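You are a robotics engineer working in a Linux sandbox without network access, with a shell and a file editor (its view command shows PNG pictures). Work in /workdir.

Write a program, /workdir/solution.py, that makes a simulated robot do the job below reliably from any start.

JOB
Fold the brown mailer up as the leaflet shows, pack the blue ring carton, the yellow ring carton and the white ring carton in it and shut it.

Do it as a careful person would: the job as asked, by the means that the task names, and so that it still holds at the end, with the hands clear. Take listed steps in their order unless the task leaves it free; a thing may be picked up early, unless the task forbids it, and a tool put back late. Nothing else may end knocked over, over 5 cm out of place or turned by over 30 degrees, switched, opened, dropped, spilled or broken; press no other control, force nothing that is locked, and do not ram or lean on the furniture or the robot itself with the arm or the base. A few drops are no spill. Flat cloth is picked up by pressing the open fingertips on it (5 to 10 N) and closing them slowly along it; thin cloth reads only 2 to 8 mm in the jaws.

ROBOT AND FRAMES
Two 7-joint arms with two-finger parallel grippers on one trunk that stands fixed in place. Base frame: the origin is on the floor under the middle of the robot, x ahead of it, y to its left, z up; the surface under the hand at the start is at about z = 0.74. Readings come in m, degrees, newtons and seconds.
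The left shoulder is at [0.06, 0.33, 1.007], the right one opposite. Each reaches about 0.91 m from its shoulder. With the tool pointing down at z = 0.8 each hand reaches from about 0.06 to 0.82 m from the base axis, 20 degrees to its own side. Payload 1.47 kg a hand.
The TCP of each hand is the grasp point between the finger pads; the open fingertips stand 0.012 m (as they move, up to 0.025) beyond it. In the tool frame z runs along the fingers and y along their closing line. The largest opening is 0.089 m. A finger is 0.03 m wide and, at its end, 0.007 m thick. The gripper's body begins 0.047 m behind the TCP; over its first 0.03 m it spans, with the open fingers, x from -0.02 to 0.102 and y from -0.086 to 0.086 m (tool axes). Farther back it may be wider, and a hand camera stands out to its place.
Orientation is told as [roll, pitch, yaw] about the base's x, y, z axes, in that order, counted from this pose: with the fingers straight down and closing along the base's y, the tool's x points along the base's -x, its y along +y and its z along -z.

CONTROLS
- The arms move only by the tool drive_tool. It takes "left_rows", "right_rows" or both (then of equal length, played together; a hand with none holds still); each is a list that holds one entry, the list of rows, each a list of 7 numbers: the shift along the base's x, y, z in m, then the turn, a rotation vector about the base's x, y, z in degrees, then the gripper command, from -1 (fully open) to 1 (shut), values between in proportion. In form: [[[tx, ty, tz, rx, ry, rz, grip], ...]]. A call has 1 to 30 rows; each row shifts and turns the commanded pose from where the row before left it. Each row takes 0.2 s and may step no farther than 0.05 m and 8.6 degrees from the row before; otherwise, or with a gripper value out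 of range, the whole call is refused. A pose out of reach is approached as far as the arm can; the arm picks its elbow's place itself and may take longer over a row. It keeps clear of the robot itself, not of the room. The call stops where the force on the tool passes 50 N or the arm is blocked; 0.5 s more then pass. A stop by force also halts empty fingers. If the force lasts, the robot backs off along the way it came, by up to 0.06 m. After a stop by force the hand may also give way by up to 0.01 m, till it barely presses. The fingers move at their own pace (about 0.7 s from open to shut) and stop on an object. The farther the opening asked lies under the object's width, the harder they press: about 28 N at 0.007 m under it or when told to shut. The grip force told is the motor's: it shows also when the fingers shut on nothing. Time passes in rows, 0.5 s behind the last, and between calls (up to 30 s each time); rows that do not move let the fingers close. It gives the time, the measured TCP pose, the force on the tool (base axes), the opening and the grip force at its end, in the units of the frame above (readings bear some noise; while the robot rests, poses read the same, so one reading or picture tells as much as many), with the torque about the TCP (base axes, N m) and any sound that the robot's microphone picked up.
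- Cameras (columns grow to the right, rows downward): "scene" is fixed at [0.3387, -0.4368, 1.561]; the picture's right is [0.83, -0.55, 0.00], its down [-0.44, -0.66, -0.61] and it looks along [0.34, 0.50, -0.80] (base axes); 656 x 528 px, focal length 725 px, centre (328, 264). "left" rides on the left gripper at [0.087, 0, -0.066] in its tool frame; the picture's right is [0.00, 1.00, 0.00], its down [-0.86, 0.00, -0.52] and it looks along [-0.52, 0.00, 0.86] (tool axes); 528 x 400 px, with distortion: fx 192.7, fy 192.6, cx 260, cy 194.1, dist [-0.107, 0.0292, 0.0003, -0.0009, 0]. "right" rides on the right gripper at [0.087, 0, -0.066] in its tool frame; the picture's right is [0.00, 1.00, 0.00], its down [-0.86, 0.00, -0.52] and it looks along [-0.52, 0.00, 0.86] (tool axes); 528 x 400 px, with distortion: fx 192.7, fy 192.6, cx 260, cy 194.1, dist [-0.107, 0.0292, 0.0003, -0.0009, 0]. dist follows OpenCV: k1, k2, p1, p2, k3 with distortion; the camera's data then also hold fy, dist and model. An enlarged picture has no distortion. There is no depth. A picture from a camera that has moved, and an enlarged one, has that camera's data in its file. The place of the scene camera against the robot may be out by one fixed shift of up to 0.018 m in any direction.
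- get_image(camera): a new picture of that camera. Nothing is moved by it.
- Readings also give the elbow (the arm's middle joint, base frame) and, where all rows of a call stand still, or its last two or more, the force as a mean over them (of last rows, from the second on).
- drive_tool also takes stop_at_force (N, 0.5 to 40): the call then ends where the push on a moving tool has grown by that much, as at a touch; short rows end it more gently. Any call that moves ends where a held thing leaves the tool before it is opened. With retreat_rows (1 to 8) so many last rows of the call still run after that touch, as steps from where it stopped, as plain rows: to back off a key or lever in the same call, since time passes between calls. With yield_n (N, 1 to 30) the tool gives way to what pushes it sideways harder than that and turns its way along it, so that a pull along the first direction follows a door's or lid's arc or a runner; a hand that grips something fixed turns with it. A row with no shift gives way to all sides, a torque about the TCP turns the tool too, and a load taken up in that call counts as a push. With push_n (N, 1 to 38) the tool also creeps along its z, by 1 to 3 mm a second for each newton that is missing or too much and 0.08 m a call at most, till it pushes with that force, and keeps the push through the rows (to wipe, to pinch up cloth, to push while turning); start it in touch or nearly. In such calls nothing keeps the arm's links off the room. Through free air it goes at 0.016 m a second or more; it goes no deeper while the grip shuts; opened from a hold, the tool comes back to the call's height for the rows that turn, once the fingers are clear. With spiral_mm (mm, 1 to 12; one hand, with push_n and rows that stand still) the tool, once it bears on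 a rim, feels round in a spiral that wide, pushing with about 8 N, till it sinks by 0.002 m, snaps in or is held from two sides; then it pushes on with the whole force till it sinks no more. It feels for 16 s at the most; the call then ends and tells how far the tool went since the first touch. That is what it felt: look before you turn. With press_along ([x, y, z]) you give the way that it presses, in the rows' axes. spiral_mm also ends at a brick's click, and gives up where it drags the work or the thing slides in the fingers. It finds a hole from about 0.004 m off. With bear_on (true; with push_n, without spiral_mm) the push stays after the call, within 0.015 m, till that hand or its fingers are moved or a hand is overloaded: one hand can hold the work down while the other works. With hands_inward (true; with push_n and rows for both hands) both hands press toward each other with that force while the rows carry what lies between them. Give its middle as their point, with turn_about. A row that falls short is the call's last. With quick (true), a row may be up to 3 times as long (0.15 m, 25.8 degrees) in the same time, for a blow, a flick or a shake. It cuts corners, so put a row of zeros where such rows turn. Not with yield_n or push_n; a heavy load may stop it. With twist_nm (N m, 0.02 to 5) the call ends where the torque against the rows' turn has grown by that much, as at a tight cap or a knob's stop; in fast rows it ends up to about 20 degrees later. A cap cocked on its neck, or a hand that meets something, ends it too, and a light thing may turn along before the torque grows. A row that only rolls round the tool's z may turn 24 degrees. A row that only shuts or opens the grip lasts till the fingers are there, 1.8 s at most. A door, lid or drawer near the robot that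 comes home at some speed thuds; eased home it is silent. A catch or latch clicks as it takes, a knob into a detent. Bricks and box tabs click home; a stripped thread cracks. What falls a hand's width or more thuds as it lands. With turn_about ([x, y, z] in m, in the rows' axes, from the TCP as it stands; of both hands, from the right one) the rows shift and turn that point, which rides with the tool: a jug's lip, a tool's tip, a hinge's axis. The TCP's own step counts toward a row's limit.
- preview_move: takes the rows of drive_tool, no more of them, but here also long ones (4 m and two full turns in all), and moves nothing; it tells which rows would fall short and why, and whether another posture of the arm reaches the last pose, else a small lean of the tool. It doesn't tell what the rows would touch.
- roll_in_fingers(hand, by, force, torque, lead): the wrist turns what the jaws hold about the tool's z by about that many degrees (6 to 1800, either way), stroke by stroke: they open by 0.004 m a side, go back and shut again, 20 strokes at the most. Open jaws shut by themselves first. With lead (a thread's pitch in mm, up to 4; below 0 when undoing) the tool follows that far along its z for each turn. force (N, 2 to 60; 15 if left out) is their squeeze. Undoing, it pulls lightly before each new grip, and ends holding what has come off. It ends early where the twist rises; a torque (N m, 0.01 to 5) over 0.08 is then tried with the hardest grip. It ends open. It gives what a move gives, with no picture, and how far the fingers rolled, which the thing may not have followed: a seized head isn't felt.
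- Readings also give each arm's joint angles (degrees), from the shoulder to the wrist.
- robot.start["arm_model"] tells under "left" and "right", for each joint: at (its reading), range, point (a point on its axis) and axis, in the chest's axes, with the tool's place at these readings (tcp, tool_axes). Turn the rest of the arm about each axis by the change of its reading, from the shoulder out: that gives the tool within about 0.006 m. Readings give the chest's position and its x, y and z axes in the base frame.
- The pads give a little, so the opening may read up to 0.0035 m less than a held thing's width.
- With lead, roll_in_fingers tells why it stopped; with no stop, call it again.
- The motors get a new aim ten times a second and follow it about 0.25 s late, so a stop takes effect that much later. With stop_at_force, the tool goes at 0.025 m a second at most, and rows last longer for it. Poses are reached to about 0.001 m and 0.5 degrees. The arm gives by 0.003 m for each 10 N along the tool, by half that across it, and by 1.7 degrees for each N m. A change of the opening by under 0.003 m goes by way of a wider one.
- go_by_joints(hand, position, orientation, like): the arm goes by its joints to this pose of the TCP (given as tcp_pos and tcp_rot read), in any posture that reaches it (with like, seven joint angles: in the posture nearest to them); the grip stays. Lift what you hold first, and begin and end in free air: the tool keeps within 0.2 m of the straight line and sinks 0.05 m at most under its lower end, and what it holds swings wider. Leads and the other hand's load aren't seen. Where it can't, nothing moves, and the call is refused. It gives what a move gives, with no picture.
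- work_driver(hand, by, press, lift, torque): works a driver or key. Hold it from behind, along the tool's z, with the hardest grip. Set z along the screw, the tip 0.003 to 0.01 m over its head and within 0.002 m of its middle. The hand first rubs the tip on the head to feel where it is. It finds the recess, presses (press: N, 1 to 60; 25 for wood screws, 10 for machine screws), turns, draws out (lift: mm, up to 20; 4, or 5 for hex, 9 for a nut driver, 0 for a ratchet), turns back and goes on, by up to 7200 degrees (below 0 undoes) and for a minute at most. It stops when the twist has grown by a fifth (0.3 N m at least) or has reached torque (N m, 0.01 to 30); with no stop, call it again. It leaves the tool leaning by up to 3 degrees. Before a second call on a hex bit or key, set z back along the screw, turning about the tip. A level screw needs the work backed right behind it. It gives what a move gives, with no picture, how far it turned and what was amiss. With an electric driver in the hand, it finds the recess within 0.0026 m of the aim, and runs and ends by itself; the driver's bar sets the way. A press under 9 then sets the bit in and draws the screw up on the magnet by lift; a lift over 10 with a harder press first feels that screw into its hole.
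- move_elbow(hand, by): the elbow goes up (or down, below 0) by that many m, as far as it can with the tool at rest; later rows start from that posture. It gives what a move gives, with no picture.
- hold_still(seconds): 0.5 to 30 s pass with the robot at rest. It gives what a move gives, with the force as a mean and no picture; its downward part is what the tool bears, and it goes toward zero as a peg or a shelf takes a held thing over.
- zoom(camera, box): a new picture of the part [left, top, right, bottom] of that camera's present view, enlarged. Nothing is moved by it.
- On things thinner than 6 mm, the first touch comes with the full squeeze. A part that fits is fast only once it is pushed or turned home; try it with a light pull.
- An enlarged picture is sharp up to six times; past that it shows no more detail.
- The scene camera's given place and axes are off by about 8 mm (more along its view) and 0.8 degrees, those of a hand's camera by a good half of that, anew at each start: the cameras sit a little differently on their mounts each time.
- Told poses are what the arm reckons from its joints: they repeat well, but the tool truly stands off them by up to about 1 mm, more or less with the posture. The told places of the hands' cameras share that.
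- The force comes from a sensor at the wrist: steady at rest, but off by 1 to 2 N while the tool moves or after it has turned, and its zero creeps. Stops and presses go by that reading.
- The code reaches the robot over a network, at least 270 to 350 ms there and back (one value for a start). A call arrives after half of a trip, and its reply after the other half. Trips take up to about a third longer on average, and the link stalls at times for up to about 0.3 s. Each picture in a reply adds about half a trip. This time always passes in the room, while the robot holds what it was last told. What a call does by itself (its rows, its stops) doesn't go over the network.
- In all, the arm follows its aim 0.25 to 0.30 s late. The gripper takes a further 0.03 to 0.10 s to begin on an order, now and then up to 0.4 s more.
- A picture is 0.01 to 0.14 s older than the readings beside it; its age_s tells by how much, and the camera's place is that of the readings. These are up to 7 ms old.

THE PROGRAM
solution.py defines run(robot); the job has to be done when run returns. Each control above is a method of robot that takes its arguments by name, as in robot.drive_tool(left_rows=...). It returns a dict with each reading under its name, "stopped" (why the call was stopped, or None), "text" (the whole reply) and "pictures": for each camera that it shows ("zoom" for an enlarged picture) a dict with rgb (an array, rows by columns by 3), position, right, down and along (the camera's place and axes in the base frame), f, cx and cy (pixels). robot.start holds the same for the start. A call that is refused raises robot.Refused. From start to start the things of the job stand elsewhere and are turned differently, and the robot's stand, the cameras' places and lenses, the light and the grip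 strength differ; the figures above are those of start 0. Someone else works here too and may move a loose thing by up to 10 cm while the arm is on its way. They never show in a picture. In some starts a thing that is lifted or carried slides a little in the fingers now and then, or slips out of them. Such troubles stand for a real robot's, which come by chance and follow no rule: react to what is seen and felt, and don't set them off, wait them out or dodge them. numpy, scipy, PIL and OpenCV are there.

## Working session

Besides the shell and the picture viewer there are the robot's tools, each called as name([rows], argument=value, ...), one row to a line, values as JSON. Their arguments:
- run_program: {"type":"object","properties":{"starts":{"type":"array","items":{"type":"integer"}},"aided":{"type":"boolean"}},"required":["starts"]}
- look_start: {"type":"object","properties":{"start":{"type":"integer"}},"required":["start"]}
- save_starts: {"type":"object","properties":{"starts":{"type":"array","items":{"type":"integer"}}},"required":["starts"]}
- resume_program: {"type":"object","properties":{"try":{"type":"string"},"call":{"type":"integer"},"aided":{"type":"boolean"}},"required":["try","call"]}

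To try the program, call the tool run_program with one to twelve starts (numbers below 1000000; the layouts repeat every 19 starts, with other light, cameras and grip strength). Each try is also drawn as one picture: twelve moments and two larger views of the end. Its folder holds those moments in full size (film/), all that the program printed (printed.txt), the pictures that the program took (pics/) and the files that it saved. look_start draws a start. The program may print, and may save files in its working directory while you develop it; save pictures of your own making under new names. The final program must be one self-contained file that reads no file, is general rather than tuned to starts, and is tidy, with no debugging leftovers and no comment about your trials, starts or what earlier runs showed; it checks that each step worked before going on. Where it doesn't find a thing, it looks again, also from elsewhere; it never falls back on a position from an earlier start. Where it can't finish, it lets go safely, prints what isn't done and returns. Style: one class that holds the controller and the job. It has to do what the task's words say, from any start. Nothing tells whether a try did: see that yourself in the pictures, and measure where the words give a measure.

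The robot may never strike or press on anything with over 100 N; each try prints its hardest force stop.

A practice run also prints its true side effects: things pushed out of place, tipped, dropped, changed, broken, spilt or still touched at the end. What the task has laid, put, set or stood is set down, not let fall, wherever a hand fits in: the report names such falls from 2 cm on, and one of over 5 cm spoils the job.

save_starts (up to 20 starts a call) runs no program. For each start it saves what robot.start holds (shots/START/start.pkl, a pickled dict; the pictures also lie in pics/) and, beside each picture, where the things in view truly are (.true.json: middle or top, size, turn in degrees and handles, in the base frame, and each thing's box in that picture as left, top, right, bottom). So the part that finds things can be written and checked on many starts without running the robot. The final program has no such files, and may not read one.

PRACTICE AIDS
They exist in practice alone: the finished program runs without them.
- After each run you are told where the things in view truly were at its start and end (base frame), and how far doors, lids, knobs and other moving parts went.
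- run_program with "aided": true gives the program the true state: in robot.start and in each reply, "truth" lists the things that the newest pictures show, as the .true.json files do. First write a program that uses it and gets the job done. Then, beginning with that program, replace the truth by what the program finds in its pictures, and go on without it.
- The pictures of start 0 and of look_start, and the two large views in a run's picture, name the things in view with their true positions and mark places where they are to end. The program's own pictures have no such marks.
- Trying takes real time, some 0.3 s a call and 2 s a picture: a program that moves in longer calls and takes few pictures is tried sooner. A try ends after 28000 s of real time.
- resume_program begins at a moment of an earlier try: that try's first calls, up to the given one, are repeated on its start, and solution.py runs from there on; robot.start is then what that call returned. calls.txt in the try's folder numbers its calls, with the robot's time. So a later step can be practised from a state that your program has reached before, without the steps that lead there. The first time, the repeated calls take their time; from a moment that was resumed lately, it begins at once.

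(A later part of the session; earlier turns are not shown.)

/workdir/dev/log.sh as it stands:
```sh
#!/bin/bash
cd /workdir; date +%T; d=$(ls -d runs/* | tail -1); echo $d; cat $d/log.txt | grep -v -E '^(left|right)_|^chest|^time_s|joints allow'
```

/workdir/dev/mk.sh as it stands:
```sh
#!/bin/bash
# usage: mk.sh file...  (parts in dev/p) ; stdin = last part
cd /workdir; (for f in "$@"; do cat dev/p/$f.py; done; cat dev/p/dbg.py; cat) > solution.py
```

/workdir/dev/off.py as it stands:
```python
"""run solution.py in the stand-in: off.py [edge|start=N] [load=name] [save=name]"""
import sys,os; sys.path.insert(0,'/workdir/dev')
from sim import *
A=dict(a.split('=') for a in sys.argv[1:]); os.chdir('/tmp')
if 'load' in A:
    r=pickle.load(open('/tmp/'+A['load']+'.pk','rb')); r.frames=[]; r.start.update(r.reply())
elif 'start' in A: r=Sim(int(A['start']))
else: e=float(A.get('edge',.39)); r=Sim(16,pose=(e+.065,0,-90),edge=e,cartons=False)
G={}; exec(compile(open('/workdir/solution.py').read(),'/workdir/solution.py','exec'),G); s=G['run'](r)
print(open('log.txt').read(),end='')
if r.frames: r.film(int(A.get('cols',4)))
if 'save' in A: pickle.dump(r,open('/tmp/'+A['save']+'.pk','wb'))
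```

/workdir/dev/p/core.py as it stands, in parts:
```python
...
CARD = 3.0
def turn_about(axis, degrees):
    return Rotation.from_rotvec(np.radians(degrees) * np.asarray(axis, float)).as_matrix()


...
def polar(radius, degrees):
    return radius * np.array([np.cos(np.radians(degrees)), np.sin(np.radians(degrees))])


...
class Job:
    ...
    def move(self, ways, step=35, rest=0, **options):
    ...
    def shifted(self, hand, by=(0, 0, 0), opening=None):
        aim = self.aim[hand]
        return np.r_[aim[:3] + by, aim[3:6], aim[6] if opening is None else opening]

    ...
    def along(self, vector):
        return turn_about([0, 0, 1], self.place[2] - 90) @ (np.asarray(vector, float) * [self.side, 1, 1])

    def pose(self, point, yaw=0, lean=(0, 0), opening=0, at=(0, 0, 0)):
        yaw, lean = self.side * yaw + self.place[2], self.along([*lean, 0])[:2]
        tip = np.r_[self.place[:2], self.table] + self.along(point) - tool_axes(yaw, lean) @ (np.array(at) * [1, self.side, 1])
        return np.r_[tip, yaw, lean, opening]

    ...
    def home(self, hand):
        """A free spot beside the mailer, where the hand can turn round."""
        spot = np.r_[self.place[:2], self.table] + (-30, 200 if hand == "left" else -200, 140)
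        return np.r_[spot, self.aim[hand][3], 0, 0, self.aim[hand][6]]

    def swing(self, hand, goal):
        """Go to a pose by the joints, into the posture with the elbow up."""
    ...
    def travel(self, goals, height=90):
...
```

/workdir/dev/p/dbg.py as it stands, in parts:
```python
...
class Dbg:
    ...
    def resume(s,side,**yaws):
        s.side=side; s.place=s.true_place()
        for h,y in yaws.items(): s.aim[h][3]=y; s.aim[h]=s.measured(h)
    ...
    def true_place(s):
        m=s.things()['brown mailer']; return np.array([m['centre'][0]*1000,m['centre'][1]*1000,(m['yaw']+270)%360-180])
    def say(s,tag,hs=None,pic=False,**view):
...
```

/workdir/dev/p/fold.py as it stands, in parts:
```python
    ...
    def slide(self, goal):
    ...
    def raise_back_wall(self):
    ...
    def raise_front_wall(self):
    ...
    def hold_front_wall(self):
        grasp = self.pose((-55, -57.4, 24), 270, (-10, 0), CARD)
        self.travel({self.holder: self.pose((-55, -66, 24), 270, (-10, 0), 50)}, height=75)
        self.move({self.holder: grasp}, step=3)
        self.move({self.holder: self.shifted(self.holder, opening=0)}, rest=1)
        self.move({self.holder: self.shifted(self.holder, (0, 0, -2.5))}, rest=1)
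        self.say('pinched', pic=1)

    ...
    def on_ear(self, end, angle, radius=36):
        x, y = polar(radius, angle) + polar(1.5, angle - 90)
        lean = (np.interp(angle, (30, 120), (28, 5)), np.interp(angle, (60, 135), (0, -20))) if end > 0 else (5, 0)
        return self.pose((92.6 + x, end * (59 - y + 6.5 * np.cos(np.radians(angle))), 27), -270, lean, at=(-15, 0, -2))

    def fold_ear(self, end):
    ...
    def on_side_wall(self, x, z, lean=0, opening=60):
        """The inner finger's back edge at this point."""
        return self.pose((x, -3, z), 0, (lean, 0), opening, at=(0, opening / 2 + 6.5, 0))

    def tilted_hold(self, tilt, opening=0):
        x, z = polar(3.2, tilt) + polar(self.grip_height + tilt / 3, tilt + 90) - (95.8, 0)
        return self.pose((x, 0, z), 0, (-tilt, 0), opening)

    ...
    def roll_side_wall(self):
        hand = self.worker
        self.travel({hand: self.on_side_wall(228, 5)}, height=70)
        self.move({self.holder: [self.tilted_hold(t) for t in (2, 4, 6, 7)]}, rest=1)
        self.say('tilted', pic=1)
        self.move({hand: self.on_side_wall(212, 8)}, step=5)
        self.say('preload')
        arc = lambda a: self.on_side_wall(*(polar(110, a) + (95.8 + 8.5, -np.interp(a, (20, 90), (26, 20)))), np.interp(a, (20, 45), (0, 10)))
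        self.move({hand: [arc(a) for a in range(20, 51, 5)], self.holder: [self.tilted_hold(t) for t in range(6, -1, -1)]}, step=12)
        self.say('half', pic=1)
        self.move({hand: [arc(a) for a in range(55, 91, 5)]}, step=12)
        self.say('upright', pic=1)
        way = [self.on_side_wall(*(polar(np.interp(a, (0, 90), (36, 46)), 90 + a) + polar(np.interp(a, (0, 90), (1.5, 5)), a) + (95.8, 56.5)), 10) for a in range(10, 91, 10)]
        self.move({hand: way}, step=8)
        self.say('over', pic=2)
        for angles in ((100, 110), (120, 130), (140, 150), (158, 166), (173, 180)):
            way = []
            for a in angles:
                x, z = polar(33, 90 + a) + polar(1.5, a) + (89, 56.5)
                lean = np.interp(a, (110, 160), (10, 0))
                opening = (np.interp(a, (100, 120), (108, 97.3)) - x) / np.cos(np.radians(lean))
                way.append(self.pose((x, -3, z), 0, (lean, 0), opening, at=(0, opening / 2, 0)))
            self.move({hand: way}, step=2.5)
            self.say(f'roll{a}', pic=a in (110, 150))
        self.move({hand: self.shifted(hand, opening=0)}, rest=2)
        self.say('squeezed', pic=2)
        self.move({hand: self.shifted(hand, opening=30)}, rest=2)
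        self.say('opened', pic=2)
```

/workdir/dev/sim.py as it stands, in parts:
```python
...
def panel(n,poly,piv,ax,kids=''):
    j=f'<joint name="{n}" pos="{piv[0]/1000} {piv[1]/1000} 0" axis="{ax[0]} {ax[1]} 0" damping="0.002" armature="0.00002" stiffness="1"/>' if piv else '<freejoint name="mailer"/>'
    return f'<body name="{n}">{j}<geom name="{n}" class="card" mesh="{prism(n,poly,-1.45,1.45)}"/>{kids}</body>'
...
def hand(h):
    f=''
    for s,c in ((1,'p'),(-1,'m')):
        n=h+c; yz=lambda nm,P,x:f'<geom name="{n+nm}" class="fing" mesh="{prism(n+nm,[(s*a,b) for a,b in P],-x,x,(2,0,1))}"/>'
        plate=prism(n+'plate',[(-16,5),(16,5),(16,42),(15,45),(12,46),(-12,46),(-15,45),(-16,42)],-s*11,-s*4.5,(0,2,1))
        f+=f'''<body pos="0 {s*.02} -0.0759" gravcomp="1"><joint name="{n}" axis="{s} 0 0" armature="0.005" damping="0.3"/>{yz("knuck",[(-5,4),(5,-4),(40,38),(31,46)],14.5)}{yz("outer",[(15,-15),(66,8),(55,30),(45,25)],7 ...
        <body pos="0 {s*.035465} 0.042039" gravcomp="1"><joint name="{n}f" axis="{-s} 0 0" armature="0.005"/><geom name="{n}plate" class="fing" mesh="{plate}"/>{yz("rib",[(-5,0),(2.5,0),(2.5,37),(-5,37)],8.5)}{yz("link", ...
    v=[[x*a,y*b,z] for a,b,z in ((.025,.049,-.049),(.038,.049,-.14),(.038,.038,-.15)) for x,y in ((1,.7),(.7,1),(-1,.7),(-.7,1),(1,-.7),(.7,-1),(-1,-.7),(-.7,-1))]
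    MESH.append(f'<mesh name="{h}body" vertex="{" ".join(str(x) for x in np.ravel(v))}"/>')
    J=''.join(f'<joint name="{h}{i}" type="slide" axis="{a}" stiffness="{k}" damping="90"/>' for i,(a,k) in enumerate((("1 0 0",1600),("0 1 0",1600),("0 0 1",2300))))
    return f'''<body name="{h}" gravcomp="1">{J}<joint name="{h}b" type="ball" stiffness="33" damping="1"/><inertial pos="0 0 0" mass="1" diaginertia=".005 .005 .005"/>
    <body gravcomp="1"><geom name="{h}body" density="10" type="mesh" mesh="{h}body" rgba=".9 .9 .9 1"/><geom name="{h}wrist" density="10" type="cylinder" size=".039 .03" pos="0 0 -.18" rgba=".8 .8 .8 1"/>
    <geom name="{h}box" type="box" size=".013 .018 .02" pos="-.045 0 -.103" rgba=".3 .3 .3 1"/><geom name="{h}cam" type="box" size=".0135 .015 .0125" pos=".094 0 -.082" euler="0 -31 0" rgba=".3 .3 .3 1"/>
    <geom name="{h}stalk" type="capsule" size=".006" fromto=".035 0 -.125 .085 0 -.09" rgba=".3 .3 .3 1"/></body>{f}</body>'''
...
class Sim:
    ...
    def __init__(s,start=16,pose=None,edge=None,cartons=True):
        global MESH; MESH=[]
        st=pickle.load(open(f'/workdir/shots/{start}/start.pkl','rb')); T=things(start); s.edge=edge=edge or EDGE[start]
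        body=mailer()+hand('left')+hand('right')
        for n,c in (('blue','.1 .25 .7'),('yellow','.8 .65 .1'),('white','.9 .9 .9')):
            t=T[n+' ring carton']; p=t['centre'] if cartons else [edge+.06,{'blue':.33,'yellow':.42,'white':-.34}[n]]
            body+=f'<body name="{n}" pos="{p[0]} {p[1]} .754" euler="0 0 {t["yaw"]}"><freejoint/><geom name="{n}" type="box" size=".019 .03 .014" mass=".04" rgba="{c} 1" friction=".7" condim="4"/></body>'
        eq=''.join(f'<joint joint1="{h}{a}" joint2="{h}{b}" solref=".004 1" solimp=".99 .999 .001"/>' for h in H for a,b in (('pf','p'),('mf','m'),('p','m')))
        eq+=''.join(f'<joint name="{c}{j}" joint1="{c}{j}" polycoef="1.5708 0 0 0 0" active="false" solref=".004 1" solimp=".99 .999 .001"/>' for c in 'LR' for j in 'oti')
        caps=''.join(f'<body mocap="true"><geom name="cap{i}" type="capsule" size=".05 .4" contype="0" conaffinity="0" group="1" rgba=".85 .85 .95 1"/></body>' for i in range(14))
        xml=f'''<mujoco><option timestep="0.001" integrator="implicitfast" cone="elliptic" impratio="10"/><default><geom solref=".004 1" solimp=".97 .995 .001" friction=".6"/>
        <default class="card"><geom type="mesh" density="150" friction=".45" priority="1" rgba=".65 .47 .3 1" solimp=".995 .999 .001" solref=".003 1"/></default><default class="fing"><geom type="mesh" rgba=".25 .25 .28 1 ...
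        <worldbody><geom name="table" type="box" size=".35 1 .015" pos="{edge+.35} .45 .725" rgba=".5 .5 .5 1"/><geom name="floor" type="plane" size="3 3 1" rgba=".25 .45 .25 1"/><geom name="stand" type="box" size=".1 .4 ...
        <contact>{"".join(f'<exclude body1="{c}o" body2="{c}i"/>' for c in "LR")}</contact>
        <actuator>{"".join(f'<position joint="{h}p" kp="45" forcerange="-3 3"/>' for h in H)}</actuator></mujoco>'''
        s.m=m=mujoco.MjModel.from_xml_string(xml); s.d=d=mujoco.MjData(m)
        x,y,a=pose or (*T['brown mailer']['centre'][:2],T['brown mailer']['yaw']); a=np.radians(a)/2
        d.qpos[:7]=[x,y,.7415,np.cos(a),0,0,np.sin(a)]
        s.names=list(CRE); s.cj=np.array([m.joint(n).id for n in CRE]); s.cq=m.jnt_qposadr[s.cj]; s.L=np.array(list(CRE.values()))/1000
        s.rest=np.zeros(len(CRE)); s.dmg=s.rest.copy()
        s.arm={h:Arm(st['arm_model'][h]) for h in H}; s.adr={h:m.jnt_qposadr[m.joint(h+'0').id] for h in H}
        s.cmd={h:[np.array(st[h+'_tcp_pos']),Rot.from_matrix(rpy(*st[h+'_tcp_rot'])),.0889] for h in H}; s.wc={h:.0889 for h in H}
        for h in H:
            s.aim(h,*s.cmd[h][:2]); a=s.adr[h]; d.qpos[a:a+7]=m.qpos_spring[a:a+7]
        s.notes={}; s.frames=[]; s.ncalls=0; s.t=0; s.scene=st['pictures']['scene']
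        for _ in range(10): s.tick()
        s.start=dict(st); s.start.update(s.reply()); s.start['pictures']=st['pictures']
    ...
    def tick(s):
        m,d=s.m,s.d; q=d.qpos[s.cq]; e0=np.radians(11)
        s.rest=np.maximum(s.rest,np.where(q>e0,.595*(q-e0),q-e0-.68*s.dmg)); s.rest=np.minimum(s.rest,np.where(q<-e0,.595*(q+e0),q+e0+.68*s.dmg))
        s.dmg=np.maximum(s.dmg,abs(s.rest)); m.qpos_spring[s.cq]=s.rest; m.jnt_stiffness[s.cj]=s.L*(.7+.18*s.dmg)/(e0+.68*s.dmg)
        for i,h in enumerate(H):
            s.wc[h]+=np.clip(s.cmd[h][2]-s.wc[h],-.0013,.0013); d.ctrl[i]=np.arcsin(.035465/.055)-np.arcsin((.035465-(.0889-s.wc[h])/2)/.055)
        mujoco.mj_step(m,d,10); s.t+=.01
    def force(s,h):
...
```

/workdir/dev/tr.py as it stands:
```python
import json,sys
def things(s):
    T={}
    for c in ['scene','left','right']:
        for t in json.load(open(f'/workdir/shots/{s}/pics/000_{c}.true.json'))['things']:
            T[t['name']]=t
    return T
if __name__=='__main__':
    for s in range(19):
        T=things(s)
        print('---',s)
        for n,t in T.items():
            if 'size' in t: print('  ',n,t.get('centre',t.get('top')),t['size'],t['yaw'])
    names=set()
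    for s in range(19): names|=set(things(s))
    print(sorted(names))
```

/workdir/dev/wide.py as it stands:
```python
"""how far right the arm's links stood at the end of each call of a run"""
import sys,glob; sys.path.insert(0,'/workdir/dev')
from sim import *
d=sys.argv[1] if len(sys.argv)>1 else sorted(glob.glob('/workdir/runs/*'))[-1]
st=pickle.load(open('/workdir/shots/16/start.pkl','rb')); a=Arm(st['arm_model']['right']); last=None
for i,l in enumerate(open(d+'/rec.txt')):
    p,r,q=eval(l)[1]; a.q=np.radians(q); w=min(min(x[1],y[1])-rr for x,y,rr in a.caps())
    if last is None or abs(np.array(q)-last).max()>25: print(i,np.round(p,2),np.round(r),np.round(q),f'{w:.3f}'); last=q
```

resume_program(try="017_start16", call=71, aided=true)

```text
start 16: the program ran to its end; ended at 223 s after 26 calls; force stops 0; side effects: mailer left front ear is still touched; mailer left back ear is still touched; picture: runs/022_start16/film.png
truly, at the start (base frame, m): brown mailer middle [0.498, 0.074, 0.741], turned -91.0 degrees; blue ring carton middle [0.582, 0.338, 0.754], turned 153.0 degrees; brown mailer inside top [0.502, 0.074, 0.743], turned -91.0 degrees; yellow ring carton middle [0.723, 0.434, 0.754], turned 169.0 degrees; white ring carton middle [0.572, -0.263, 0.754], turned 160.0 degrees; brown mailer left inner wall middle [0.5, 0.259, 0.741], turned to 0.0 degrees (shut 90.0, open 0.0); brown mailer right inner wall middle [0.495, -0.111, 0.741], turned to 0.0 degrees (shut 90.0, open 0.0); brown mailer left wall top middle [0.5, 0.228, 0.741], turned to 0.0 degrees (shut 90.0, open 0.0); brown mailer right wall top middle [0.496, -0.08, 0.741], turned to 0.0 degrees (shut 90.0, open 0.0); brown mailer left front ear middle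 [0.416, 0.193, 0.741], turned to -0.0 degrees (shut 90.0, open 0.0); brown mailer right front ear middle [0.412, -0.042, 0.741], turned to -0.0 degrees (shut 90.0, open 0.0); brown mailer right outer wall middle [0.496, -0.049, 0.741], turned to -0.0 degrees (shut 90.0, open 0.0); brown mailer left outer wall middle [0.499, 0.198, 0.741], turned to -0.0 degrees (shut 90.0, open 0.0); brown mailer right back ear middle [0.58, -0.045, 0.741], turned to 0.0 degrees (shut 90.0, open 0.0); brown mailer left back ear middle [0.583, 0.191, 0.741], turned to 0.0 degrees (shut 90.0, open 0.0); steel flask middle [0.615, 0.555, 0.807], turned -90.0 degrees
truly, at the end (base frame, m): brown mailer middle [0.45, 0.026, 0.741], turned -89.0 degrees; blue ring carton middle [0.582, 0.338, 0.754], turned 153.0 degrees; brown mailer inside top [0.454, 0.026, 0.743], turned -89.0 degrees; yellow ring carton middle [0.723, 0.434, 0.754], turned 169.0 degrees; white ring carton middle [0.572, -0.263, 0.754], turned 160.0 degrees; brown mailer left back ear middle [0.48, 0.119, 0.767], turned to 90.4 degrees (shut 90.0, open 0.0); brown mailer left front ear middle [0.416, 0.118, 0.767], turned to 90.4 degrees (shut 90.0, open 0.0); brown mailer right front ear middle [0.419, -0.07, 0.767], turned to 82.1 degrees (shut 90.0, open 0.0); brown mailer right back ear middle [0.484, -0.072, 0.767], turned to 75.4 degrees (shut 90.0, open 0.0); brown mailer left outer wall middle [0.448, 0.15, 0.742], turned to 1.0 degrees (shut 90.0, open 0.0); brown mailer right outer wall middle [0.451, -0.097, 0.741], turned to -0.0 degrees (shut 90.0, open 0.0); brown mailer left wall top middle [0.447, 0.181, 0.743], turned to 0.7 degrees (shut 90.0, open 0.0); brown mailer right wall top middle [0.452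, -0.128, 0.743], turned to 22.3 degrees (shut 90.0, open 0.0); brown mailer right inner wall middle [0.452, -0.156, 0.754], turned to -1.5 degrees (shut 90.0, open 0.0); brown mailer left inner wall middle [0.447, 0.211, 0.744], turned to 0.4 degrees (shut 90.0, open 0.0); brown mailer left lid wing middle [0.517, 0.132, 0.852], turned to 0.0 degrees (shut 90.0, open 0.0)
truly, parts that move: brown mailer left inner wall turns from 90 (shut) to 0 (open) degrees: 0 at the start, 0 to 0.4 on the way, 0.4 at the end; brown mailer right inner wall turns from 90 (shut) to 0 (open) degrees: 0 at the start, -1.5 to 12.3 on the way, -1.5 at the end; brown mailer left wall top turns from 90 (shut) to 0 (open) degrees: 0 at the start, 0 to 0.7 on the way, 0.7 at the end; brown mailer right wall top turns from 90 (shut) to 0 (open) degrees: 0 at the start, 0 to 47.5 on the way, 22.3 at the end; brown mailer left front ear turns from 90 (shut) to 0 (open) degrees: -0 at the start, -0 to 90.8 on the way, 90.4 at the end; brown mailer right front ear turns from 90 (shut) to 0 (open) degrees: -0 at the start, -0 to 89.4 on the way, 82.1 at the end; brown mailer right outer wall turns from 90 (shut) to 0 (open) degrees: -0 at the start, -0.1 to 11.2 on the way, -0 at the end; brown mailer left outer wall turns from 90 (shut) to 0 (open) degrees: -0 at the start, -0 to 6.5 on the way, 1 at the end
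```

```bash
cd /workdir/dev; ./log.sh; python3 wide.py
```

```text
05:12:57
runs/022_start16
up t177 L(-259 -5 11)f(-0 0 0)w60.5 R(126 -60 142)f(1 -2 1)w29.9 M(0.0 1.0 1.0)1.0/0 Lfe=81 Lbe=76 Rfe=82 Rbe=75 Rw=9 
swung t184 L(-259 -4 11)f(-0 0 0)w60.5 R(199 -34 140)f(0 -0 0)w29.9 M(0.0 1.0 1.0)1.0/0 
ears pinched t190 L(-93 4 25)f(0 1 0)w3.3 R(199 -34 140)f(-0 0 0)w29.9 M(2.1 4.0 2.0)2.0/0 F=72 B=72 lid=-13 Lfe=87 Lbe=88 
ears half t191 L(-91 4 21)f(-1 -2 15)w3.3 R(199 -34 140)f(-0 -0 0)w29.9 M(2.1 4.0 1.0)2.0/0 F=76 B=75 Lfe=88 Lbe=89 
ears down t193 L(-92 4 7)f(0 3 8)w3.5 R(199 -34 140)f(0 0 0)w29.9 M(2.1 4.0 2.0)2.0/0 F=91 B=91 
ears held t195 L(-93 2 6)f(-0 1 4)w3.3 R(199 -34 140)f(0 0 0)w29.9 M(1.0 -0.0 1.0)1.0/0 
tilted t199 L(-94 1 7)f(0 1 1)w3.3 R(265 -3 5)f(-0 -0 0)w60.1 M(-1.0 -2.0 13.0)1.0/7 Lfe=90 Lo=6 
preload t200 L(-95 1 7)f(-3 0 1)w3.3 R(249 -3 8)f(3 -0 0)w59.6 M(-3.0 -1.9 13.0)0.0/7 Lbe=90 
half t203 L(-93 2 7)f(-3 1 6)w3.3 R(211 -3 54)f(1 -0 -1)w59.6 M(-1.0 -2.0 3.0)0.0/1 Lfe=91 Lo=2 Ro=11 Rt=48 Ri=12 
upright t205 L(-93 2 7)f(-2 0 6)w3.3 R(140 -3 84)f(0 -0 0)w60.1 M(-1.0 -2.0 2.0)0.0/0 Ro=-0 Rt=22 Ri=-2 
over t208 L(-93 2 6)f(-2 0 5)w3.3 R(86 -4 55)f(1 -0 -0)w60.1 M(-1.0 -2.0 2.0)0.0/0 
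roll110 t212 L(-93 2 6)f(-1 1 6)w3.3 R(80 -4 43)f(1 -0 0)w46.0 M(-1.0 -2.0 1.0)0.0/0 Rbe=79 
roll130 t214 L(-93 2 6)f(-2 1 5)w3.3 R(80 -3 35)f(0 0 0)w35.2 M(-1.0 -2.0 1.0)0.0/0 Rfe=85 Rbe=85 
roll150 t215 L(-93 2 6)f(-2 1 5)w3.3 R(84 -3 28)f(0 -0 0)w26.0 M(-1.0 -2.0 1.0)0.0/0 
roll166 t217 L(-93 1 6)f(-2 1 6)w3.3 R(88 -4 25)f(0 -0 0)w18.0 M(-1.0 -2.0 1.0)0.0/0 
roll180 t218 L(-93 1 6)f(-2 1 5)w3.3 R(93 -4 23)f(0 -0 -0)w9.9 M(-1.0 -2.0 1.0)0.0/0 
squeezed t220 L(-93 1 6)f(-1 1 5)w3.3 R(92 -4 24)f(-1 0 0)w3.3 M(-0.0 -2.0 1.0)0.0/0 Rfe=89 Rbe=90 
opened t222 L(-93 1 6)f(-1 1 5)w3.3 R(92 -4 23)f(0 -0 0)w29.9 M(-0.0 -2.0 1.0)0.0/0 Rfe=82 Rbe=75 
0 [ 0.39 -0.03  0.79] [ -0. -10.  91.] [-107.  -14.  148.  138.   32.   28.  102.] -0.390
1 [ 0.39 -0.1   0.91] [ -0. -10.  91.] [-109.   15.  140.  141.   -2.   45.  121.] -0.462
2 [ 0.42 -0.17  0.9 ] [0. 0. 0.] [  23.  -10.    1.  138.    0.   51. -157.] -0.409
12 [ 0.45 -0.19  0.81] [10. -0.  1.] [ -23.    5.   40.  142.   12.   32. -174.] -0.400
14 [ 0.45 -0.06  0.82] [10. -0.  1.] [  -9.   15.   41.  132.   -2.   31. -148.] -0.402
```

```bash
cd /workdir/dev; python3 - <<'E'
s=open('p/fold.py').read()
a=s.index('    def tilted_hold('); b=s.index('        way = [self.on_side_wall(*(polar(np.interp(a, (0, 90), (36, 46))')
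s=s[:a]+'''    def tilted(self, pose, tilt):
        """The holding hand's pose with the mailer tipped about the crease on its side."""
        crease = self.pose((-95.8, 0, 0))[:3]
        tip = crease + turn_about(self.along((0, -self.side, 0)), tilt) @ (pose[:3] - crease) + (0, 0, tilt / 3)
        return np.r_[tip, pose[3], pose[4:6] + self.along((-tilt, 0, 0))[:2], pose[6]]

    def lift_side_wall(self):
        hand, level = self.worker, self.aim[self.holder]
        self.travel({hand: self.on_side_wall(228, 5)}, height=70)
        self.move({self.holder: [self.tilted(level, t) for t in (2, 4, 6, 7)]}, rest=1)
        self.say('tilted', pic=1)
        self.move({hand: self.on_side_wall(212, 8)}, step=5)
        self.say('preload')
        self.move({hand: [self.under_side_wall(a) for a in range(20, 51, 5)], self.holder: [self.tilted(level, t) for t in range(6, -1, -1)]}, step=12)
        self.say('half', pic=1)
        self.move({hand: [self.under_side_wall(a) for a in range(55, 91, 5)]}, step=12)
        self.say('upright', pic=1)

    def under_side_wall(self, angle):
        x, z = polar(110, angle) + (95.8 + 8.5, -np.interp(angle, (20, 90), (26, 20)))
        return self.on_side_wall(x, z, np.interp(angle, (20, 45), (0, 10)))

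    def pinch_ears(self):
        hand = self.holder
        self.travel({hand: self.pose((-98, 3, 29), 0, opening=30)}, height=75)
        self.move({hand: self.pose((-92.6, 3, 29), 0, opening=CARD)}, step=2)
        self.move({hand: self.shifted(hand, opening=0)}, rest=1)
        self.move({hand: self.shifted(hand, (0, 0, -2))})
        self.say('ears pinched', pic=1)

    def square_walls(self):
        hand = self.holder
        self.move({hand: self.pose((-92.6, 3, 6), 0)}, step=3, rest=1)
        self.say('ears down', pic=1)

    def roll_side_wall(self):
        hand = self.worker
'''+s[b:]
open('p/fold.py','w').write(s)
E
./mk.sh core fold <<'E'
class Dev(Job,Dbg):
    def main(s):
        s.resume(-1,right=-270); s.aim['right'][2]-=2.5
        s.lift_side_wall(); s.move({'left':[s.under_side_wall(a) for a in (75,60,45)]+[s.on_side_wall(215,60),s.on_side_wall(215,140)]}); s.say('sprung',pic=1)
        s.side=1; s.travel({'left': s.pose((-98, 3, 29), 0, opening=30)}, height=140); s.say('around',pic=1)
        s.move({'right':s.shifted('right',opening=30)}); s.move({'right':[s.shifted('right',(0,0,60)),s.shifted('right',(0,-30,120))]})
        s.pinch_ears(); s.swing('right',np.r_[s.home('right')[:3],0,0,0]); s.say('swung')
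        s.lift_side_wall(); s.square_walls(); s.roll_side_wall()
E
```

```text
(no output)
```

resume_program(try="017_start16", call=71, aided=true)

```text
start 16: the program ran to its end; ended at 241 s after 32 calls; force stops 0; side effects: mailer left back ear is still touched; mailer right inner is still touched; mailer left side is still touched; picture: runs/023_start16/film.png
truly, at the start (base frame, m): brown mailer middle [0.498, 0.074, 0.741], turned -91.0 degrees; blue ring carton middle [0.582, 0.338, 0.754], turned 153.0 degrees; brown mailer inside top [0.502, 0.074, 0.743], turned -91.0 degrees; yellow ring carton middle [0.723, 0.434, 0.754], turned 169.0 degrees; white ring carton middle [0.572, -0.263, 0.754], turned 160.0 degrees; brown mailer left inner wall middle [0.5, 0.259, 0.741], turned to 0.0 degrees (shut 90.0, open 0.0); brown mailer right inner wall middle [0.495, -0.111, 0.741], turned to 0.0 degrees (shut 90.0, open 0.0); brown mailer left wall top middle [0.5, 0.228, 0.741], turned to 0.0 degrees (shut 90.0, open 0.0); brown mailer right wall top middle [0.496, -0.08, 0.741], turned to 0.0 degrees (shut 90.0, open 0.0); brown mailer left front ear middle [0.416, 0.193, 0.741], turned to -0.0 degrees (shut 90.0, open 0.0); brown mailer right front ear middle [0.412, -0.042, 0.741], turned to -0.0 degrees (shut 90.0, open 0.0); brown mailer right outer wall middle [0.496, -0.049, 0.741], turned to -0.0 degrees (shut 90.0, open 0.0); brown mailer left outer wall middle [0.499, 0.198, 0.741], turned to -0.0 degrees (shut 90.0, open 0.0); brown mailer right back ear middle [0.58, -0.045, 0.741], turned to 0.0 degrees (shut 90.0, open 0.0); brown mailer left back ear middle [0.583, 0.191, 0.741], turned to 0.0 degrees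 (shut 90.0, open 0.0); steel flask middle [0.615, 0.555, 0.807], turned -90.0 degrees
truly, at the end (base frame, m): brown mailer middle [0.466, 0.034, 0.741], turned -87.0 degrees; blue ring carton middle [0.582, 0.338, 0.754], turned 153.0 degrees; brown mailer inside top [0.47, 0.034, 0.743], turned -87.0 degrees; yellow ring carton middle [0.723, 0.434, 0.754], turned 169.0 degrees; white ring carton middle [0.572, -0.263, 0.754], turned 160.0 degrees; brown mailer right wall top middle [0.471, -0.061, 0.799], turned to 35.4 degrees (shut 90.0, open 0.0); brown mailer right inner wall middle [0.47, -0.043, 0.781], turned to 107.6 degrees (shut 90.0, open 0.0); brown mailer left outer wall middle [0.46, 0.151, 0.758], turned to 37.8 degrees (shut 90.0, open 0.0); brown mailer right outer wall middle [0.471, -0.063, 0.769], turned to 89.0 degrees (shut 90.0, open 0.0); brown mailer left front ear middle [0.421, 0.131, 0.773], turned to 73.4 degrees (shut 90.0, open 0.0); brown mailer right front ear middle [0.432, -0.061, 0.773], turned to 89.1 degrees (shut 90.0, open 0.0); brown mailer left back ear middle [0.493, 0.124, 0.767], turned to 98.6 degrees (shut 90.0, open 0.0); brown mailer left wall top middle [0.459, 0.175, 0.777], turned to 1.2 degrees (shut 90.0, open 0.0); brown mailer left inner wall middle [0.458, 0.199, 0.797], turned to 1.3 degrees (shut 90.0, open 0.0); brown mailer right lid wing middle [0.538, -0.067, 0.853], turned to 4.5 degrees (shut 90.0, open 0.0); brown mailer front wall middle [0.402, 0.03, 0.768], turned to 75.3 degrees (shut 90.0, open 0.0)
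truly, parts that move: brown mailer left inner wall turns from 90 (shut) to 0 (open) degrees: 0 at the start, 0 to 10.1 on the way, 1.3 at the end; brown mailer right inner wall turns from 90 (shut) to 0 (open) degrees: 0 at the start, 0 to 108 on the way, 107.6 at the end; brown mailer left wall top turns from 90 (shut) to 0 (open) degrees: 0 at the start, 0 to 11.1 on the way, 1.2 at the end; brown mailer right wall top turns from 90 (shut) to 0 (open) degrees: 0 at the start, 0 to 60.8 on the way, 35.4 at the end; brown mailer left front ear turns from 90 (shut) to 0 (open) degrees: -0 at the start, -0 to 95.5 on the way, 73.4 at the end; brown mailer right front ear turns from 90 (shut) to 0 (open) degrees: -0 at the start, -0 to 94.1 on the way, 89.1 at the end; brown mailer right outer wall turns from 90 (shut) to 0 (open) degrees: -0 at the start, -0 to 89.1 on the way, 89 at the end; brown mailer left outer wall turns from 90 (shut) to 0 (open) degrees: -0 at the start, -0 to 83.3 on the way, 37.8 at the end
```

```bash
cd /workdir/dev; ./log.sh; python3 wide.py
```

```text
05:17:39
runs/023_start16
tilted t178 L(-265 -3 5)f(0 0 0)w60.5 R(58 -58 30)f(1 -2 0)w2.9 M(1.0 -1.0 14.0)0.0/7 F=90 B=71 Lfe=81 Rfe=82 Rbe=75 Ro=6 
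preload t179 L(-251 -2 8)f(-3 1 0)w59.6 R(60 -59 29)f(4 -2 0)w2.9 M(3.0 -1.1 13.0)0.0/7 Lo=1 
half t181 L(-211 -2 55)f(-1 1 0)w60.1 R(56 -58 25)f(2 -3 6)w2.9 M(1.0 -0.0 2.0)0.0/0 Lfe=85 Lbe=76 Lo=37 Lt=11 Li=10 Ro=1 
upright t184 L(-140 -2 83)f(-1 0 0)w60.1 R(56 -58 24)f(2 -2 5)w2.9 M(1.0 -0.0 2.0)0.0/0 Lfe=89 Lbe=87 Lo=83 Lt=7 Li=6 
sprung t186 L(-252 -2 140)f(-0 0 1)w60.5 R(56 -58 25)f(1 -2 5)w2.9 M(0.0 0.0 2.0)0.0/0 Lfe=85 Lt=1 Li=1 Rw=9 
around t189 L(-98 4 29)f(-0 0 -0)w30.4 R(55 -58 25)f(1 -2 4)w2.9 M(0.0 0.0 2.0)0.0/0 Lbe=76 Lo=38 
ears pinched t203 L(-93 4 29)f(-1 -1 5)w3.3 R(86 -59 143)f(1 -2 -0)w29.9 M(2.1 5.0 1.0)2.0/0 F=72 lid=-13 Lfe=87 Lbe=88 
swung t210 L(-93 4 28)f(-0 -0 4)w3.3 R(199 -33 140)f(0 -0 -0)w29.9 M(2.1 5.0 1.0)2.0/0 
tilted t214 L(-97 4 29)f(-0 0 0)w3.3 R(264 -3 5)f(-0 -0 0)w60.1 M(1.1 6.0 11.0)3.0/5 B=72 Lfe=85 Lbe=86 
preload t215 L(-97 4 29)f(-2 1 0)w4.4 R(249 -4 8)f(2 -0 0)w59.6 M(-8.9 6.2 11.0)3.0/5 Lfe=96 Lbe=98 
half t218 L(-94 4 26)f(-3 1 1)w5.9 R(211 -4 55)f(2 -0 0)w59.6 M(-18.9 4.3 10.0)4.0/5 B=77 Lfe=81 Lbe=114 Ro=20 Rt=12 Ri=11 
upright t220 L(-93 4 26)f(-2 0 0)w5.5 R(140 -4 83)f(1 -0 0)w59.6 M(-17.9 4.3 3.0)4.0/1 B=75 Lbe=111 Rfe=83 Ro=74 Rt=8 Ri=7 
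ears down t222 L(-91 5 10)f(-1 -1 10)w5.3 R(140 -4 83)f(1 -0 -0)w59.6 M(-16.8 9.3 1.0)2.0/0 B=92 Ro=75 Rt=6 Ri=6 
over t225 L(-91 4 9)f(-1 -1 9)w4.8 R(84 -2 59)f(0 -0 5)w60.7 M(-16.8 9.3 1.0)2.0/0 Rfe=94 Rbe=90 Ro=87 Rt=61 Ri=20 Rw=0 
roll110 t229 L(-91 4 9)f(-2 -1 10)w4.8 R(75 -2 48)f(-2 -2 10)w48.0 M(-16.8 9.3 1.0)2.0/0 Rfe=90 Rt=45 Ri=70 Rw=3 
roll130 t231 L(-91 4 9)f(-1 -0 8)w4.0 R(73 0 44)f(-6 -0 12)w37.6 M(-9.8 12.2 1.0)2.0/0 Lfe=80 Lbe=103 Rfe=89 Rt=38 Ri=89 Rw=4 
roll150 t232 L(-91 4 9)f(-1 0 8)w4.0 R(73 -0 42)f(-8 -4 22)w36.1 M(-9.8 12.2 1.0)2.0/0 Ro=89 Rt=31 Ri=102 
roll166 t234 L(-91 4 8)f(-1 -0 7)w3.5 R(76 1 42)f(-8 -4 27)w35.6 M(-6.8 13.1 1.0)2.0/0 Lfe=76 Lbe=99 Rt=30 Ri=105 
roll180 t236 L(-91 4 8)f(-1 0 6)w3.5 R(79 2 42)f(-9 -3 28)w34.3 M(-4.8 13.1 1.0)2.0/0 F=73 Lfe=74 Lbe=96 Ri=107 
squeezed t237 L(-91 4 8)f(-1 0 6)w3.5 R(80 2 42)f(-7 -4 31)w33.7 M(-3.8 13.1 1.0)2.0/0 Ri=108 
opened t241 L(-92 5 8)f(-2 1 6)w3.5 R(82 3 37)f(-7 1 20)w31.7 M(-7.8 14.1 1.0)2.0/0 F=75 Lbe=99 Rt=35 
0 [ 0.4  -0.03  0.79] [ -0. -10.  91.] [-107.  -14.  148.  138.   32.   28.  103.] -0.390
8 [ 0.39 -0.07  0.91] [  0. -10.  91.] [-104.   10.  140.  137.    3.   44.  123.] -0.438
13 [ 0.42 -0.17  0.9 ] [ 0. -0.  0.] [  20.  -10.    4.  138.    1.   51. -157.] -0.407
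17 [ 0.45 -0.19  0.82] [10.  0.  1.] [ -23.    5.   40.  142.   12.   32. -175.] -0.400
20 [ 0.45 -0.06  0.82] [10. -0.  1.] [ -10.   15.   41.  132.   -1.   31. -150.] -0.402
```

```bash
cd /workdir/dev; python3 - <<'E'
s=open('sim.py').read()
s=s.replace('''<joint name="{n}" axis="{s} 0 0" armature="0.005" damping="0.3"/>''','''<joint name="{n}" axis="{s} 0 0" armature="0.005" damping="0.3" range="-5 49.55" solreflimit=".004 1"/>''')
s=s.replace("-np.arcsin((.035465-(.0889-s.wc[h])/2)/.055)\n","-np.arcsin((.035465-(.0889-s.wc[h])/2)/.055)+.07*(s.wc[h]<1e-4)\n")
s=s.replace('''stiffness="1"/>' if piv''','''stiffness="1" range="-180 {107 if n[1:] in ("i","t") else 180}"/>' if piv''')
open('sim.py','w').write(s)
s=open('p/fold.py').read()
a=s.index('    def pinch_ears('); b=s.index('    def roll_side_wall(')
s=s[:a]+'''    def leave_side_wall(self):
        self.move({self.worker: [self.under_side_wall(a) for a in (75, 60, 45)] + [self.on_side_wall(215, 60), self.on_side_wall(215, 120)]})

    def pinch_ears(self):
        """Take both ears of the working side over from the other hand and pull the walls upright by them."""
        hand = self.worker
        self.travel({hand: self.pose((98, 2, 24), 0, opening=30)}, height=120)
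        self.move({self.holder: self.shifted(self.holder, opening=36)})
        self.move({hand: self.pose((92.6, 2, 24), 0, opening=CARD)}, step=2)
        self.move({hand: self.shifted(hand, opening=0), self.holder: self.shifted(self.holder, (0, 0, 60))}, rest=1)
        self.say('ears pinched', pic=1)
        self.move({hand: self.pose((92.6, 1, 1), 0)}, step=3, rest=1)
        self.say('ears down', pic=1)

'''+s[b:]
s=s.replace('''        self.move({hand: self.shifted(hand, opening=30)}, rest=2)
        self.say('opened', pic=2)
''','''
    def push_up_side_wall(self):
        hand = self.worker
        self.move({hand: self.shifted(hand, (0, 0, 12), opening=10)}, step=6)
        self.travel({hand: self.on_side_wall(222, 20, 10)}, height=120)
        self.say('second', pic=1)
        self.move({hand: [self.under_side_wall(a) for a in range(30, 91, 5)]}, step=12)
        self.say('upright', pic=1)
''')
open('p/fold.py','w').write(s)
E
./mk.sh core fold <<'E'
class Dev(Job,Dbg):
    def main(s):
        s.say=lambda *a,**k:None
        s.place=s.true_place(); s.slide([455,70,0]); s.place=s.true_place(); s.raise_back_wall(); s.place=s.true_place(); s.raise_front_wall()
E
python3 off.py save=walls
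./mk.sh core fold <<'E'
class Dev(Job,Dbg):
    def main(s):
        s.resume(1,right=-270); s.hold_front_wall(); s.fold_ear(1); s.fold_ear(-1); s.lift_side_wall(); s.leave_side_wall(); s.pinch_ears()
        s.side=-1; s.fold_ear(1); s.fold_ear(-1); s.move({s.holder:s.shifted(s.holder,(0,0,6))}); s.say('eased'); s.lift_side_wall(); s.move({s.holder:s.shifted(s.holder,(0,0,-6))}); s.roll_side_wall()
        s.side=1; s.push_up_side_wall(); s.roll_side_wall()
E
time python3 off.py load=walls save=sides cols=6
```

```text
pinched t110 L(-55 -57 24)f(0 0 5)w2.9 R(199 -35 140)f(-0 -0 0) M(-0.1 0.1 1.6)0.0/0 F=90 B=78 lid=-17  !leftbox/tuck=0 leftbox/lid=2 Rbe/rightpouter=0 rightbox/Rw=2 Rw/rightbody=0
ear0 t113 L(-55 -57 23)f(-0 0 4)w2.9 R(138 105 18)f(-0 0 -0) M(-0.2 0.2 1.6)0.0/0 
ear t117 L(-55 -57 22)f(-1 1 1)w2.9 R(74 39 24)f(1 -1 0) M(-1.3 0.9 1.6)0.3/0 B=70 Rbe=147 
ear done t120 L(-55 -57 22)f(0 0 1)w2.9 R(171 28 68)f(0 -0 0) M(-0.7 0.2 1.6)0.0/0 B=78 Rbe=81 
ear0 t123 L(-55 -57 22)f(0 0 0)w2.9 R(140 -105 24)f(-0 0 -0) M(-0.8 0.1 1.5)0.0/0 
ear t127 L(-56 -58 22)f(-2 -1 0)w2.9 R(78 -33 24)f(2 1 -0) M(-2.1 -1.2 1.7)-0.3/0 Rfe=152 
ear done t130 L(-55 -57 22)f(0 0 0)w2.9 R(173 -28 74)f(0 0 0) M(-1.5 0.1 1.8)0.0/0 Rfe=84 
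tilted t140 L(-58 -57 29)f(1 0 1)w2.9 R(264 -3 5)f(0 -0 0)w59.9 M(-2.4 0.1 15.8)-0.0/7 Lo=3 Lt=2 Li=1 
preload t142 L(-59 -57 29)f(-1 -0 0)w2.8 R(249 -3 8)f(1 0 0)w59.8 M(-3.6 0.0 15.1)0.0/6 
half t144 L(-56 -57 22)f(-1 -0 0)w2.9 R(212 -3 55)f(1 -0 0)w59.8 M(-3.3 0.0 1.8)0.1/0 Lo=-0 Lt=-0 Li=-0 Ro=39 Rt=8 Ri=7 
upright t147 L(-55 -57 21)f(-1 -0 -0)w2.9 R(141 -3 84)f(1 -0 0)w59.9 M(-3.7 0.1 1.6)0.1/0 Rfe=89 Rbe=87 Ro=82 Rt=6 Ri=5 
ears pinched t156 L(-55 -57 82)f(0 0 -0)w36.0 R(93 2 24)f(0 -0 1)w2.9 M(0.1 1.6 1.6)-0.0/0 F=77 Rfe=90 Rbe=90 Ro=41 Rt=-0 Ri=-0 
ears down t158 L(-55 -57 81)f(0 -0 0)w36.0 R(93 1 7)f(-0 -0 14)w2.9 M(-0.0 1.0 1.6)-0.0/0 F=83 B=87 Ro=37 
ear0 t162 L(-138 105 18)f(0 -0 -0) R(93 1 7)f(-0 -0 13)w2.9 M(-0.0 1.0 1.5)-0.0/0 Ro=33 
ear t166 L(-75 39 24)f(-1 -3 1) R(94 1 6)f(2 -0 11)w2.9 M(1.4 2.4 1.6)-0.8/0 B=88 lid=-26 Lbe=152 Lw=-1 Ro=28  !Lw/leftpouter=7
ear done t169 L(-171 28 68)f(-0 -0 0) R(94 1 6)f(2 -0 11)w2.9 M(1.1 1.9 1.6)-0.5/0 F=84 lid=-17 Lbe=84 Lw=-0 Ro=26  !Lw/leftpouter=1
ear0 t172 L(-140 -105 24)f(0 -0 -0) R(93 1 5)f(1 -0 10)w2.8 M(1.0 1.7 1.6)-0.3/0 Ro=24 
ear t176 L(-78 -33 24)f(-1 1 0) R(93 1 5)f(1 -0 10)w2.8 M(0.9 0.7 1.6)0.2/0 Lfe=152 Ro=23 
ear done t179 L(-173 -28 74)f(-0 0 0) R(93 1 5)f(1 -0 10)w2.8 M(0.8 0.7 1.6)0.2/0 Lfe=84 Ro=22 
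eased t180 L(-173 -28 74)f(-0 0 0) R(93 1 7)f(-0 0 -0)w2.9 M(0.1 1.1 2.2)0.0/0 Ro=28 
EXC [('main', 390), ('lift_side_wall', 274), ('travel', 142), ('move', 87)] Trouble('stopped in row 6 (left hand): the force on the tool passed its limit at 50 N')
end t188 L(-265 -3 28)f(0 0 1)w60.0 R(93 1 7)f(0 -0 -0)w2.9 M(0.1 1.0 1.7)0.0/0 F=83 Ro=32 
real	0m9.361s
user	0m9.464s
sys	0m0.100s
```

```bash
cd /workdir/dev; sed -i "s/\[edge+.06,{'blue':.33,'yellow':.42,'white':-.34}\[n\]\]/[edge+.2,{'blue':.33,'yellow':.42,'white':-.28}[n]]/; s/+.07\*(s.wc\[h\]<1e-4)/+.1*(s.wc[h]<1e-4)/; s/impratio=\"10\"/impratio=\"30\"/" sim.py; sed -i 's/self.pose((92.6, 1, 1), 0)/self.pose((92.6, 1, 2.5), 0)/' p/fold.py
cp ../solution.py /tmp/second.py
./mk.sh core fold <<'E'
class Dev(Job,Dbg):
    def main(s):
        s.say=lambda *a,**k:None
        s.place=s.true_place(); s.slide([455,70,0]); s.place=s.true_place(); s.raise_back_wall(); s.place=s.true_place(); s.raise_front_wall()
E
python3 off.py save=walls
cat > main3.py <<'E'
class Dev(Job,Dbg):
    def main(s):
        say=s.say; s.say=lambda t,**k:None if t.startswith(('ear0','ear done','tilted','preload')) else say(t,**k)
        s.resume(1,right=-270); s.hold_front_wall(); s.fold_ear(1); s.fold_ear(-1); s.lift_side_wall(); s.leave_side_wall(); s.pinch_ears()
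        s.side=-1; s.fold_ear(1); s.fold_ear(-1); s.move({s.holder:s.shifted(s.holder,(0,0,6))}); s.say('eased'); s.lift_side_wall(); s.move({s.holder:s.shifted(s.holder,(0,0,-6))}); s.roll_side_wall()
        s.side=1; s.push_up_side_wall(); s.roll_side_wall()
E
./mk.sh core fold < main3.py; time python3 off.py load=walls save=sides cols=6
```

```text
pinched t110 L(-55 -57 24)f(0 0 5)w2.9 R(200 -33 140)f(-0 -0 0) M(-0.1 0.1 1.6)0.0/0 F=90 B=78 lid=-17  !leftbox/tuck=0 leftbox/lid=2 Rbe/rightpouter=0 rightbox/Rw=2 Rw/rightbody=0
ear t117 L(-55 -57 22)f(-1 1 2)w2.9 R(74 39 24)f(1 -1 1) M(-1.3 0.9 1.6)0.3/0 B=71 Rbe=148 
ear t127 L(-56 -58 22)f(-2 -1 0)w2.9 R(78 -33 24)f(1 1 -0) M(-1.9 -1.2 1.7)-0.3/0 B=78 Rfe=152 Rbe=81 
half t144 L(-56 -57 22)f(-1 -0 0)w2.9 R(212 -3 55)f(1 -0 0)w59.8 M(-3.1 0.0 1.7)0.1/0 Rfe=85 Ro=39 Rt=8 Ri=7 
upright t147 L(-55 -57 22)f(-1 -0 -0)w2.9 R(141 -3 84)f(1 0 0)w59.9 M(-3.2 0.1 1.6)0.1/0 Rfe=89 Rbe=87 Ro=82 Rt=6 Ri=5 
ears pinched t156 L(-55 -57 82)f(0 0 -0)w36.0 R(93 2 24)f(0 -0 0)w2.9 M(0.0 1.2 1.5)-0.0/0 F=78 Rfe=90 Rbe=90 Ro=41 Rt=-0 Ri=-0 
ears down t158 L(-55 -57 81)f(0 -0 0)w36.0 R(92 1 8)f(-0 -0 14)w2.9 M(-0.1 0.6 1.6)-0.1/0 F=85 B=87 
ear t166 L(-75 38 24)f(-2 -3 1) R(94 1 7)f(2 -0 10)w2.9 M(1.6 2.4 1.5)-1.0/0 B=89 lid=-28 Lbe=152 Lw=-1 Ro=33  !Lw/leftpouter=7
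ear t176 L(-78 -33 24)f(-1 1 0) R(93 1 6)f(2 -0 8)w2.9 M(1.0 0.4 1.6)0.2/0 lid=-17 Lfe=152 Lbe=84 Lw=-0 Ro=29 
eased t180 L(-173 -28 74)f(-0 0 0) R(93 1 8)f(0 0 -0)w2.9 M(0.1 0.9 3.5)-0.0/0 Lfe=84 
half t194 L(-211 -3 54)f(-1 -0 -0)w59.8 R(93 1 8)f(1 0 -0)w2.9 M(0.6 0.9 3.4)-0.0/0 Lo=41 Lt=7 Li=6 Ro=32 
upright t197 L(-141 -3 84)f(-1 -0 0)w59.8 R(93 1 8)f(1 0 -1)w2.9 M(0.7 0.9 2.9)-0.0/0 Lfe=89 Lbe=89 Lo=84 Li=5 
over t201 L(-86 -3 56)f(-1 -0 2)w60.0 R(93 1 6)f(1 0 9)w2.9 M(0.6 0.9 1.6)0.0/0 Lfe=90 Lbe=90 Lo=90 Lt=76 Li=11 
roll110 t203 L(-80 -3 44)f(-0 -0 2)w45.9 R(93 1 6)f(1 0 9)w2.9 M(0.6 0.9 1.6)0.0/0 Lo=89 Lt=90 Li=20 
roll130 t205 L(-80 -3 36)f(0 -0 2)w35.0 R(93 1 6)f(1 0 9)w2.9 M(0.6 0.9 1.6)0.0/0 Li=40 
roll150 t206 L(-84 -3 29)f(0 -0 3)w26.6 R(93 1 6)f(1 0 9)w2.9 M(0.6 0.9 1.6)0.0/0 Li=59 
roll166 t208 L(-88 -3 26)f(1 -0 2)w18.3 R(93 1 6)f(1 0 9)w2.9 M(0.6 0.9 1.6)0.0/0 Li=76 
roll180 t209 L(-92 -3 24)f(1 -0 0)w9.9 R(93 1 6)f(1 0 9)w2.9 M(0.6 0.9 1.6)0.0/0 Lo=90 Li=90 Ro=31  [sound: a click] !clickL=1
squeezed t211 L(-92 -3 24)f(1 0 1)w9.6 R(93 1 6)f(1 0 9)w2.9 M(0.6 0.9 1.6)0.0/0 
second t216 L(-92 -3 24)f(0 0 0)w9.6 R(258 -3 14)f(0 -0 -0)w59.9 M(-0.0 1.2 1.6)0.1/0 B=85 Rfe=84 Rbe=81 Ro=41 
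upright t219 L(-93 -3 23)f(-1 -0 -0)w9.7 R(141 -3 84)f(1 0 0)w59.9 M(-0.6 1.1 1.6)0.0/0 Rfe=89 Rbe=89 Ro=83 Rt=6 Ri=5 
over t222 L(-93 -3 24)f(-1 -0 0)w9.6 R(86 -3 56)f(0 0 2)w60.1 M(-0.6 1.2 1.6)0.0/0 Rfe=90 Rbe=90 Ro=90 Rt=76 Ri=11 
roll110 t225 L(-93 -3 23)f(-1 -0 -0)w9.6 R(80 -3 44)f(0 0 2)w45.9 M(-0.3 1.1 1.6)0.0/0 Ro=88 Rt=91 Ri=18 
roll130 t226 L(-93 -3 23)f(-0 -0 -0)w9.6 R(80 -3 36)f(0 0 3)w35.1 M(-0.3 1.1 1.6)0.0/0 Ri=38 
roll150 t228 L(-93 -3 23)f(-1 -0 -0)w9.6 R(84 -3 29)f(0 0 2)w26.6 M(-0.4 1.1 1.6)0.0/0 Ri=58 
roll166 t230 L(-93 -3 23)f(-0 -0 -0)w9.6 R(88 -3 26)f(-0 0 2)w18.3 M(-0.3 1.2 1.6)0.0/0 Ro=90 Ri=74 
roll180 t231 L(-92 -3 23)f(-0 -0 0)w9.6 R(92 -3 24)f(-0 -0 0)w9.8 M(-0.0 1.4 1.7)0.1/0 Rt=90 Ri=90  [sound: a click] !clickR=1
squeezed t233 L(-92 -3 23)f(0 -0 -1)w9.6 R(92 -3 24)f(-0 0 1)w9.6 M(-0.1 1.4 1.6)0.1/0 
real	0m18.949s
user	0m18.985s
sys	0m0.160s
```

```bash
cd /workdir/dev; sed -i 's/np.interp(angle, (60, 135), (0, -20))/np.interp(angle, (50, 140), (0, -27))/' p/fold.py; ./mk.sh core fold < main3.py; python3 off.py load=walls | grep -E '^ear t|EXC'
```

```text
ear t117 L(-55 -57 22)f(-1 1 2)w2.9 R(74 40 24)f(1 -1 1) M(-1.2 0.9 1.6)0.3/0 B=70 Rbe=147 
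ear t127 L(-56 -58 22)f(-2 -1 0)w2.9 R(78 -33 24)f(2 1 -0) M(-2.0 -1.1 1.6)-0.3/0 B=78 Rfe=152 Rbe=81 
ear t166 L(-75 40 24)f(-1 -1 0) R(94 0 7)f(2 -1 10)w2.9 M(1.0 1.2 1.6)-0.5/0 F=82 B=89 Lbe=157 Ro=34  !Lw/leftpouter=1
ear t177 L(-78 -33 24)f(-2 1 0) R(93 0 6)f(1 -1 8)w2.9 M(0.9 0.1 1.6)0.2/0 Lfe=149 Lbe=87 Ro=29 
```

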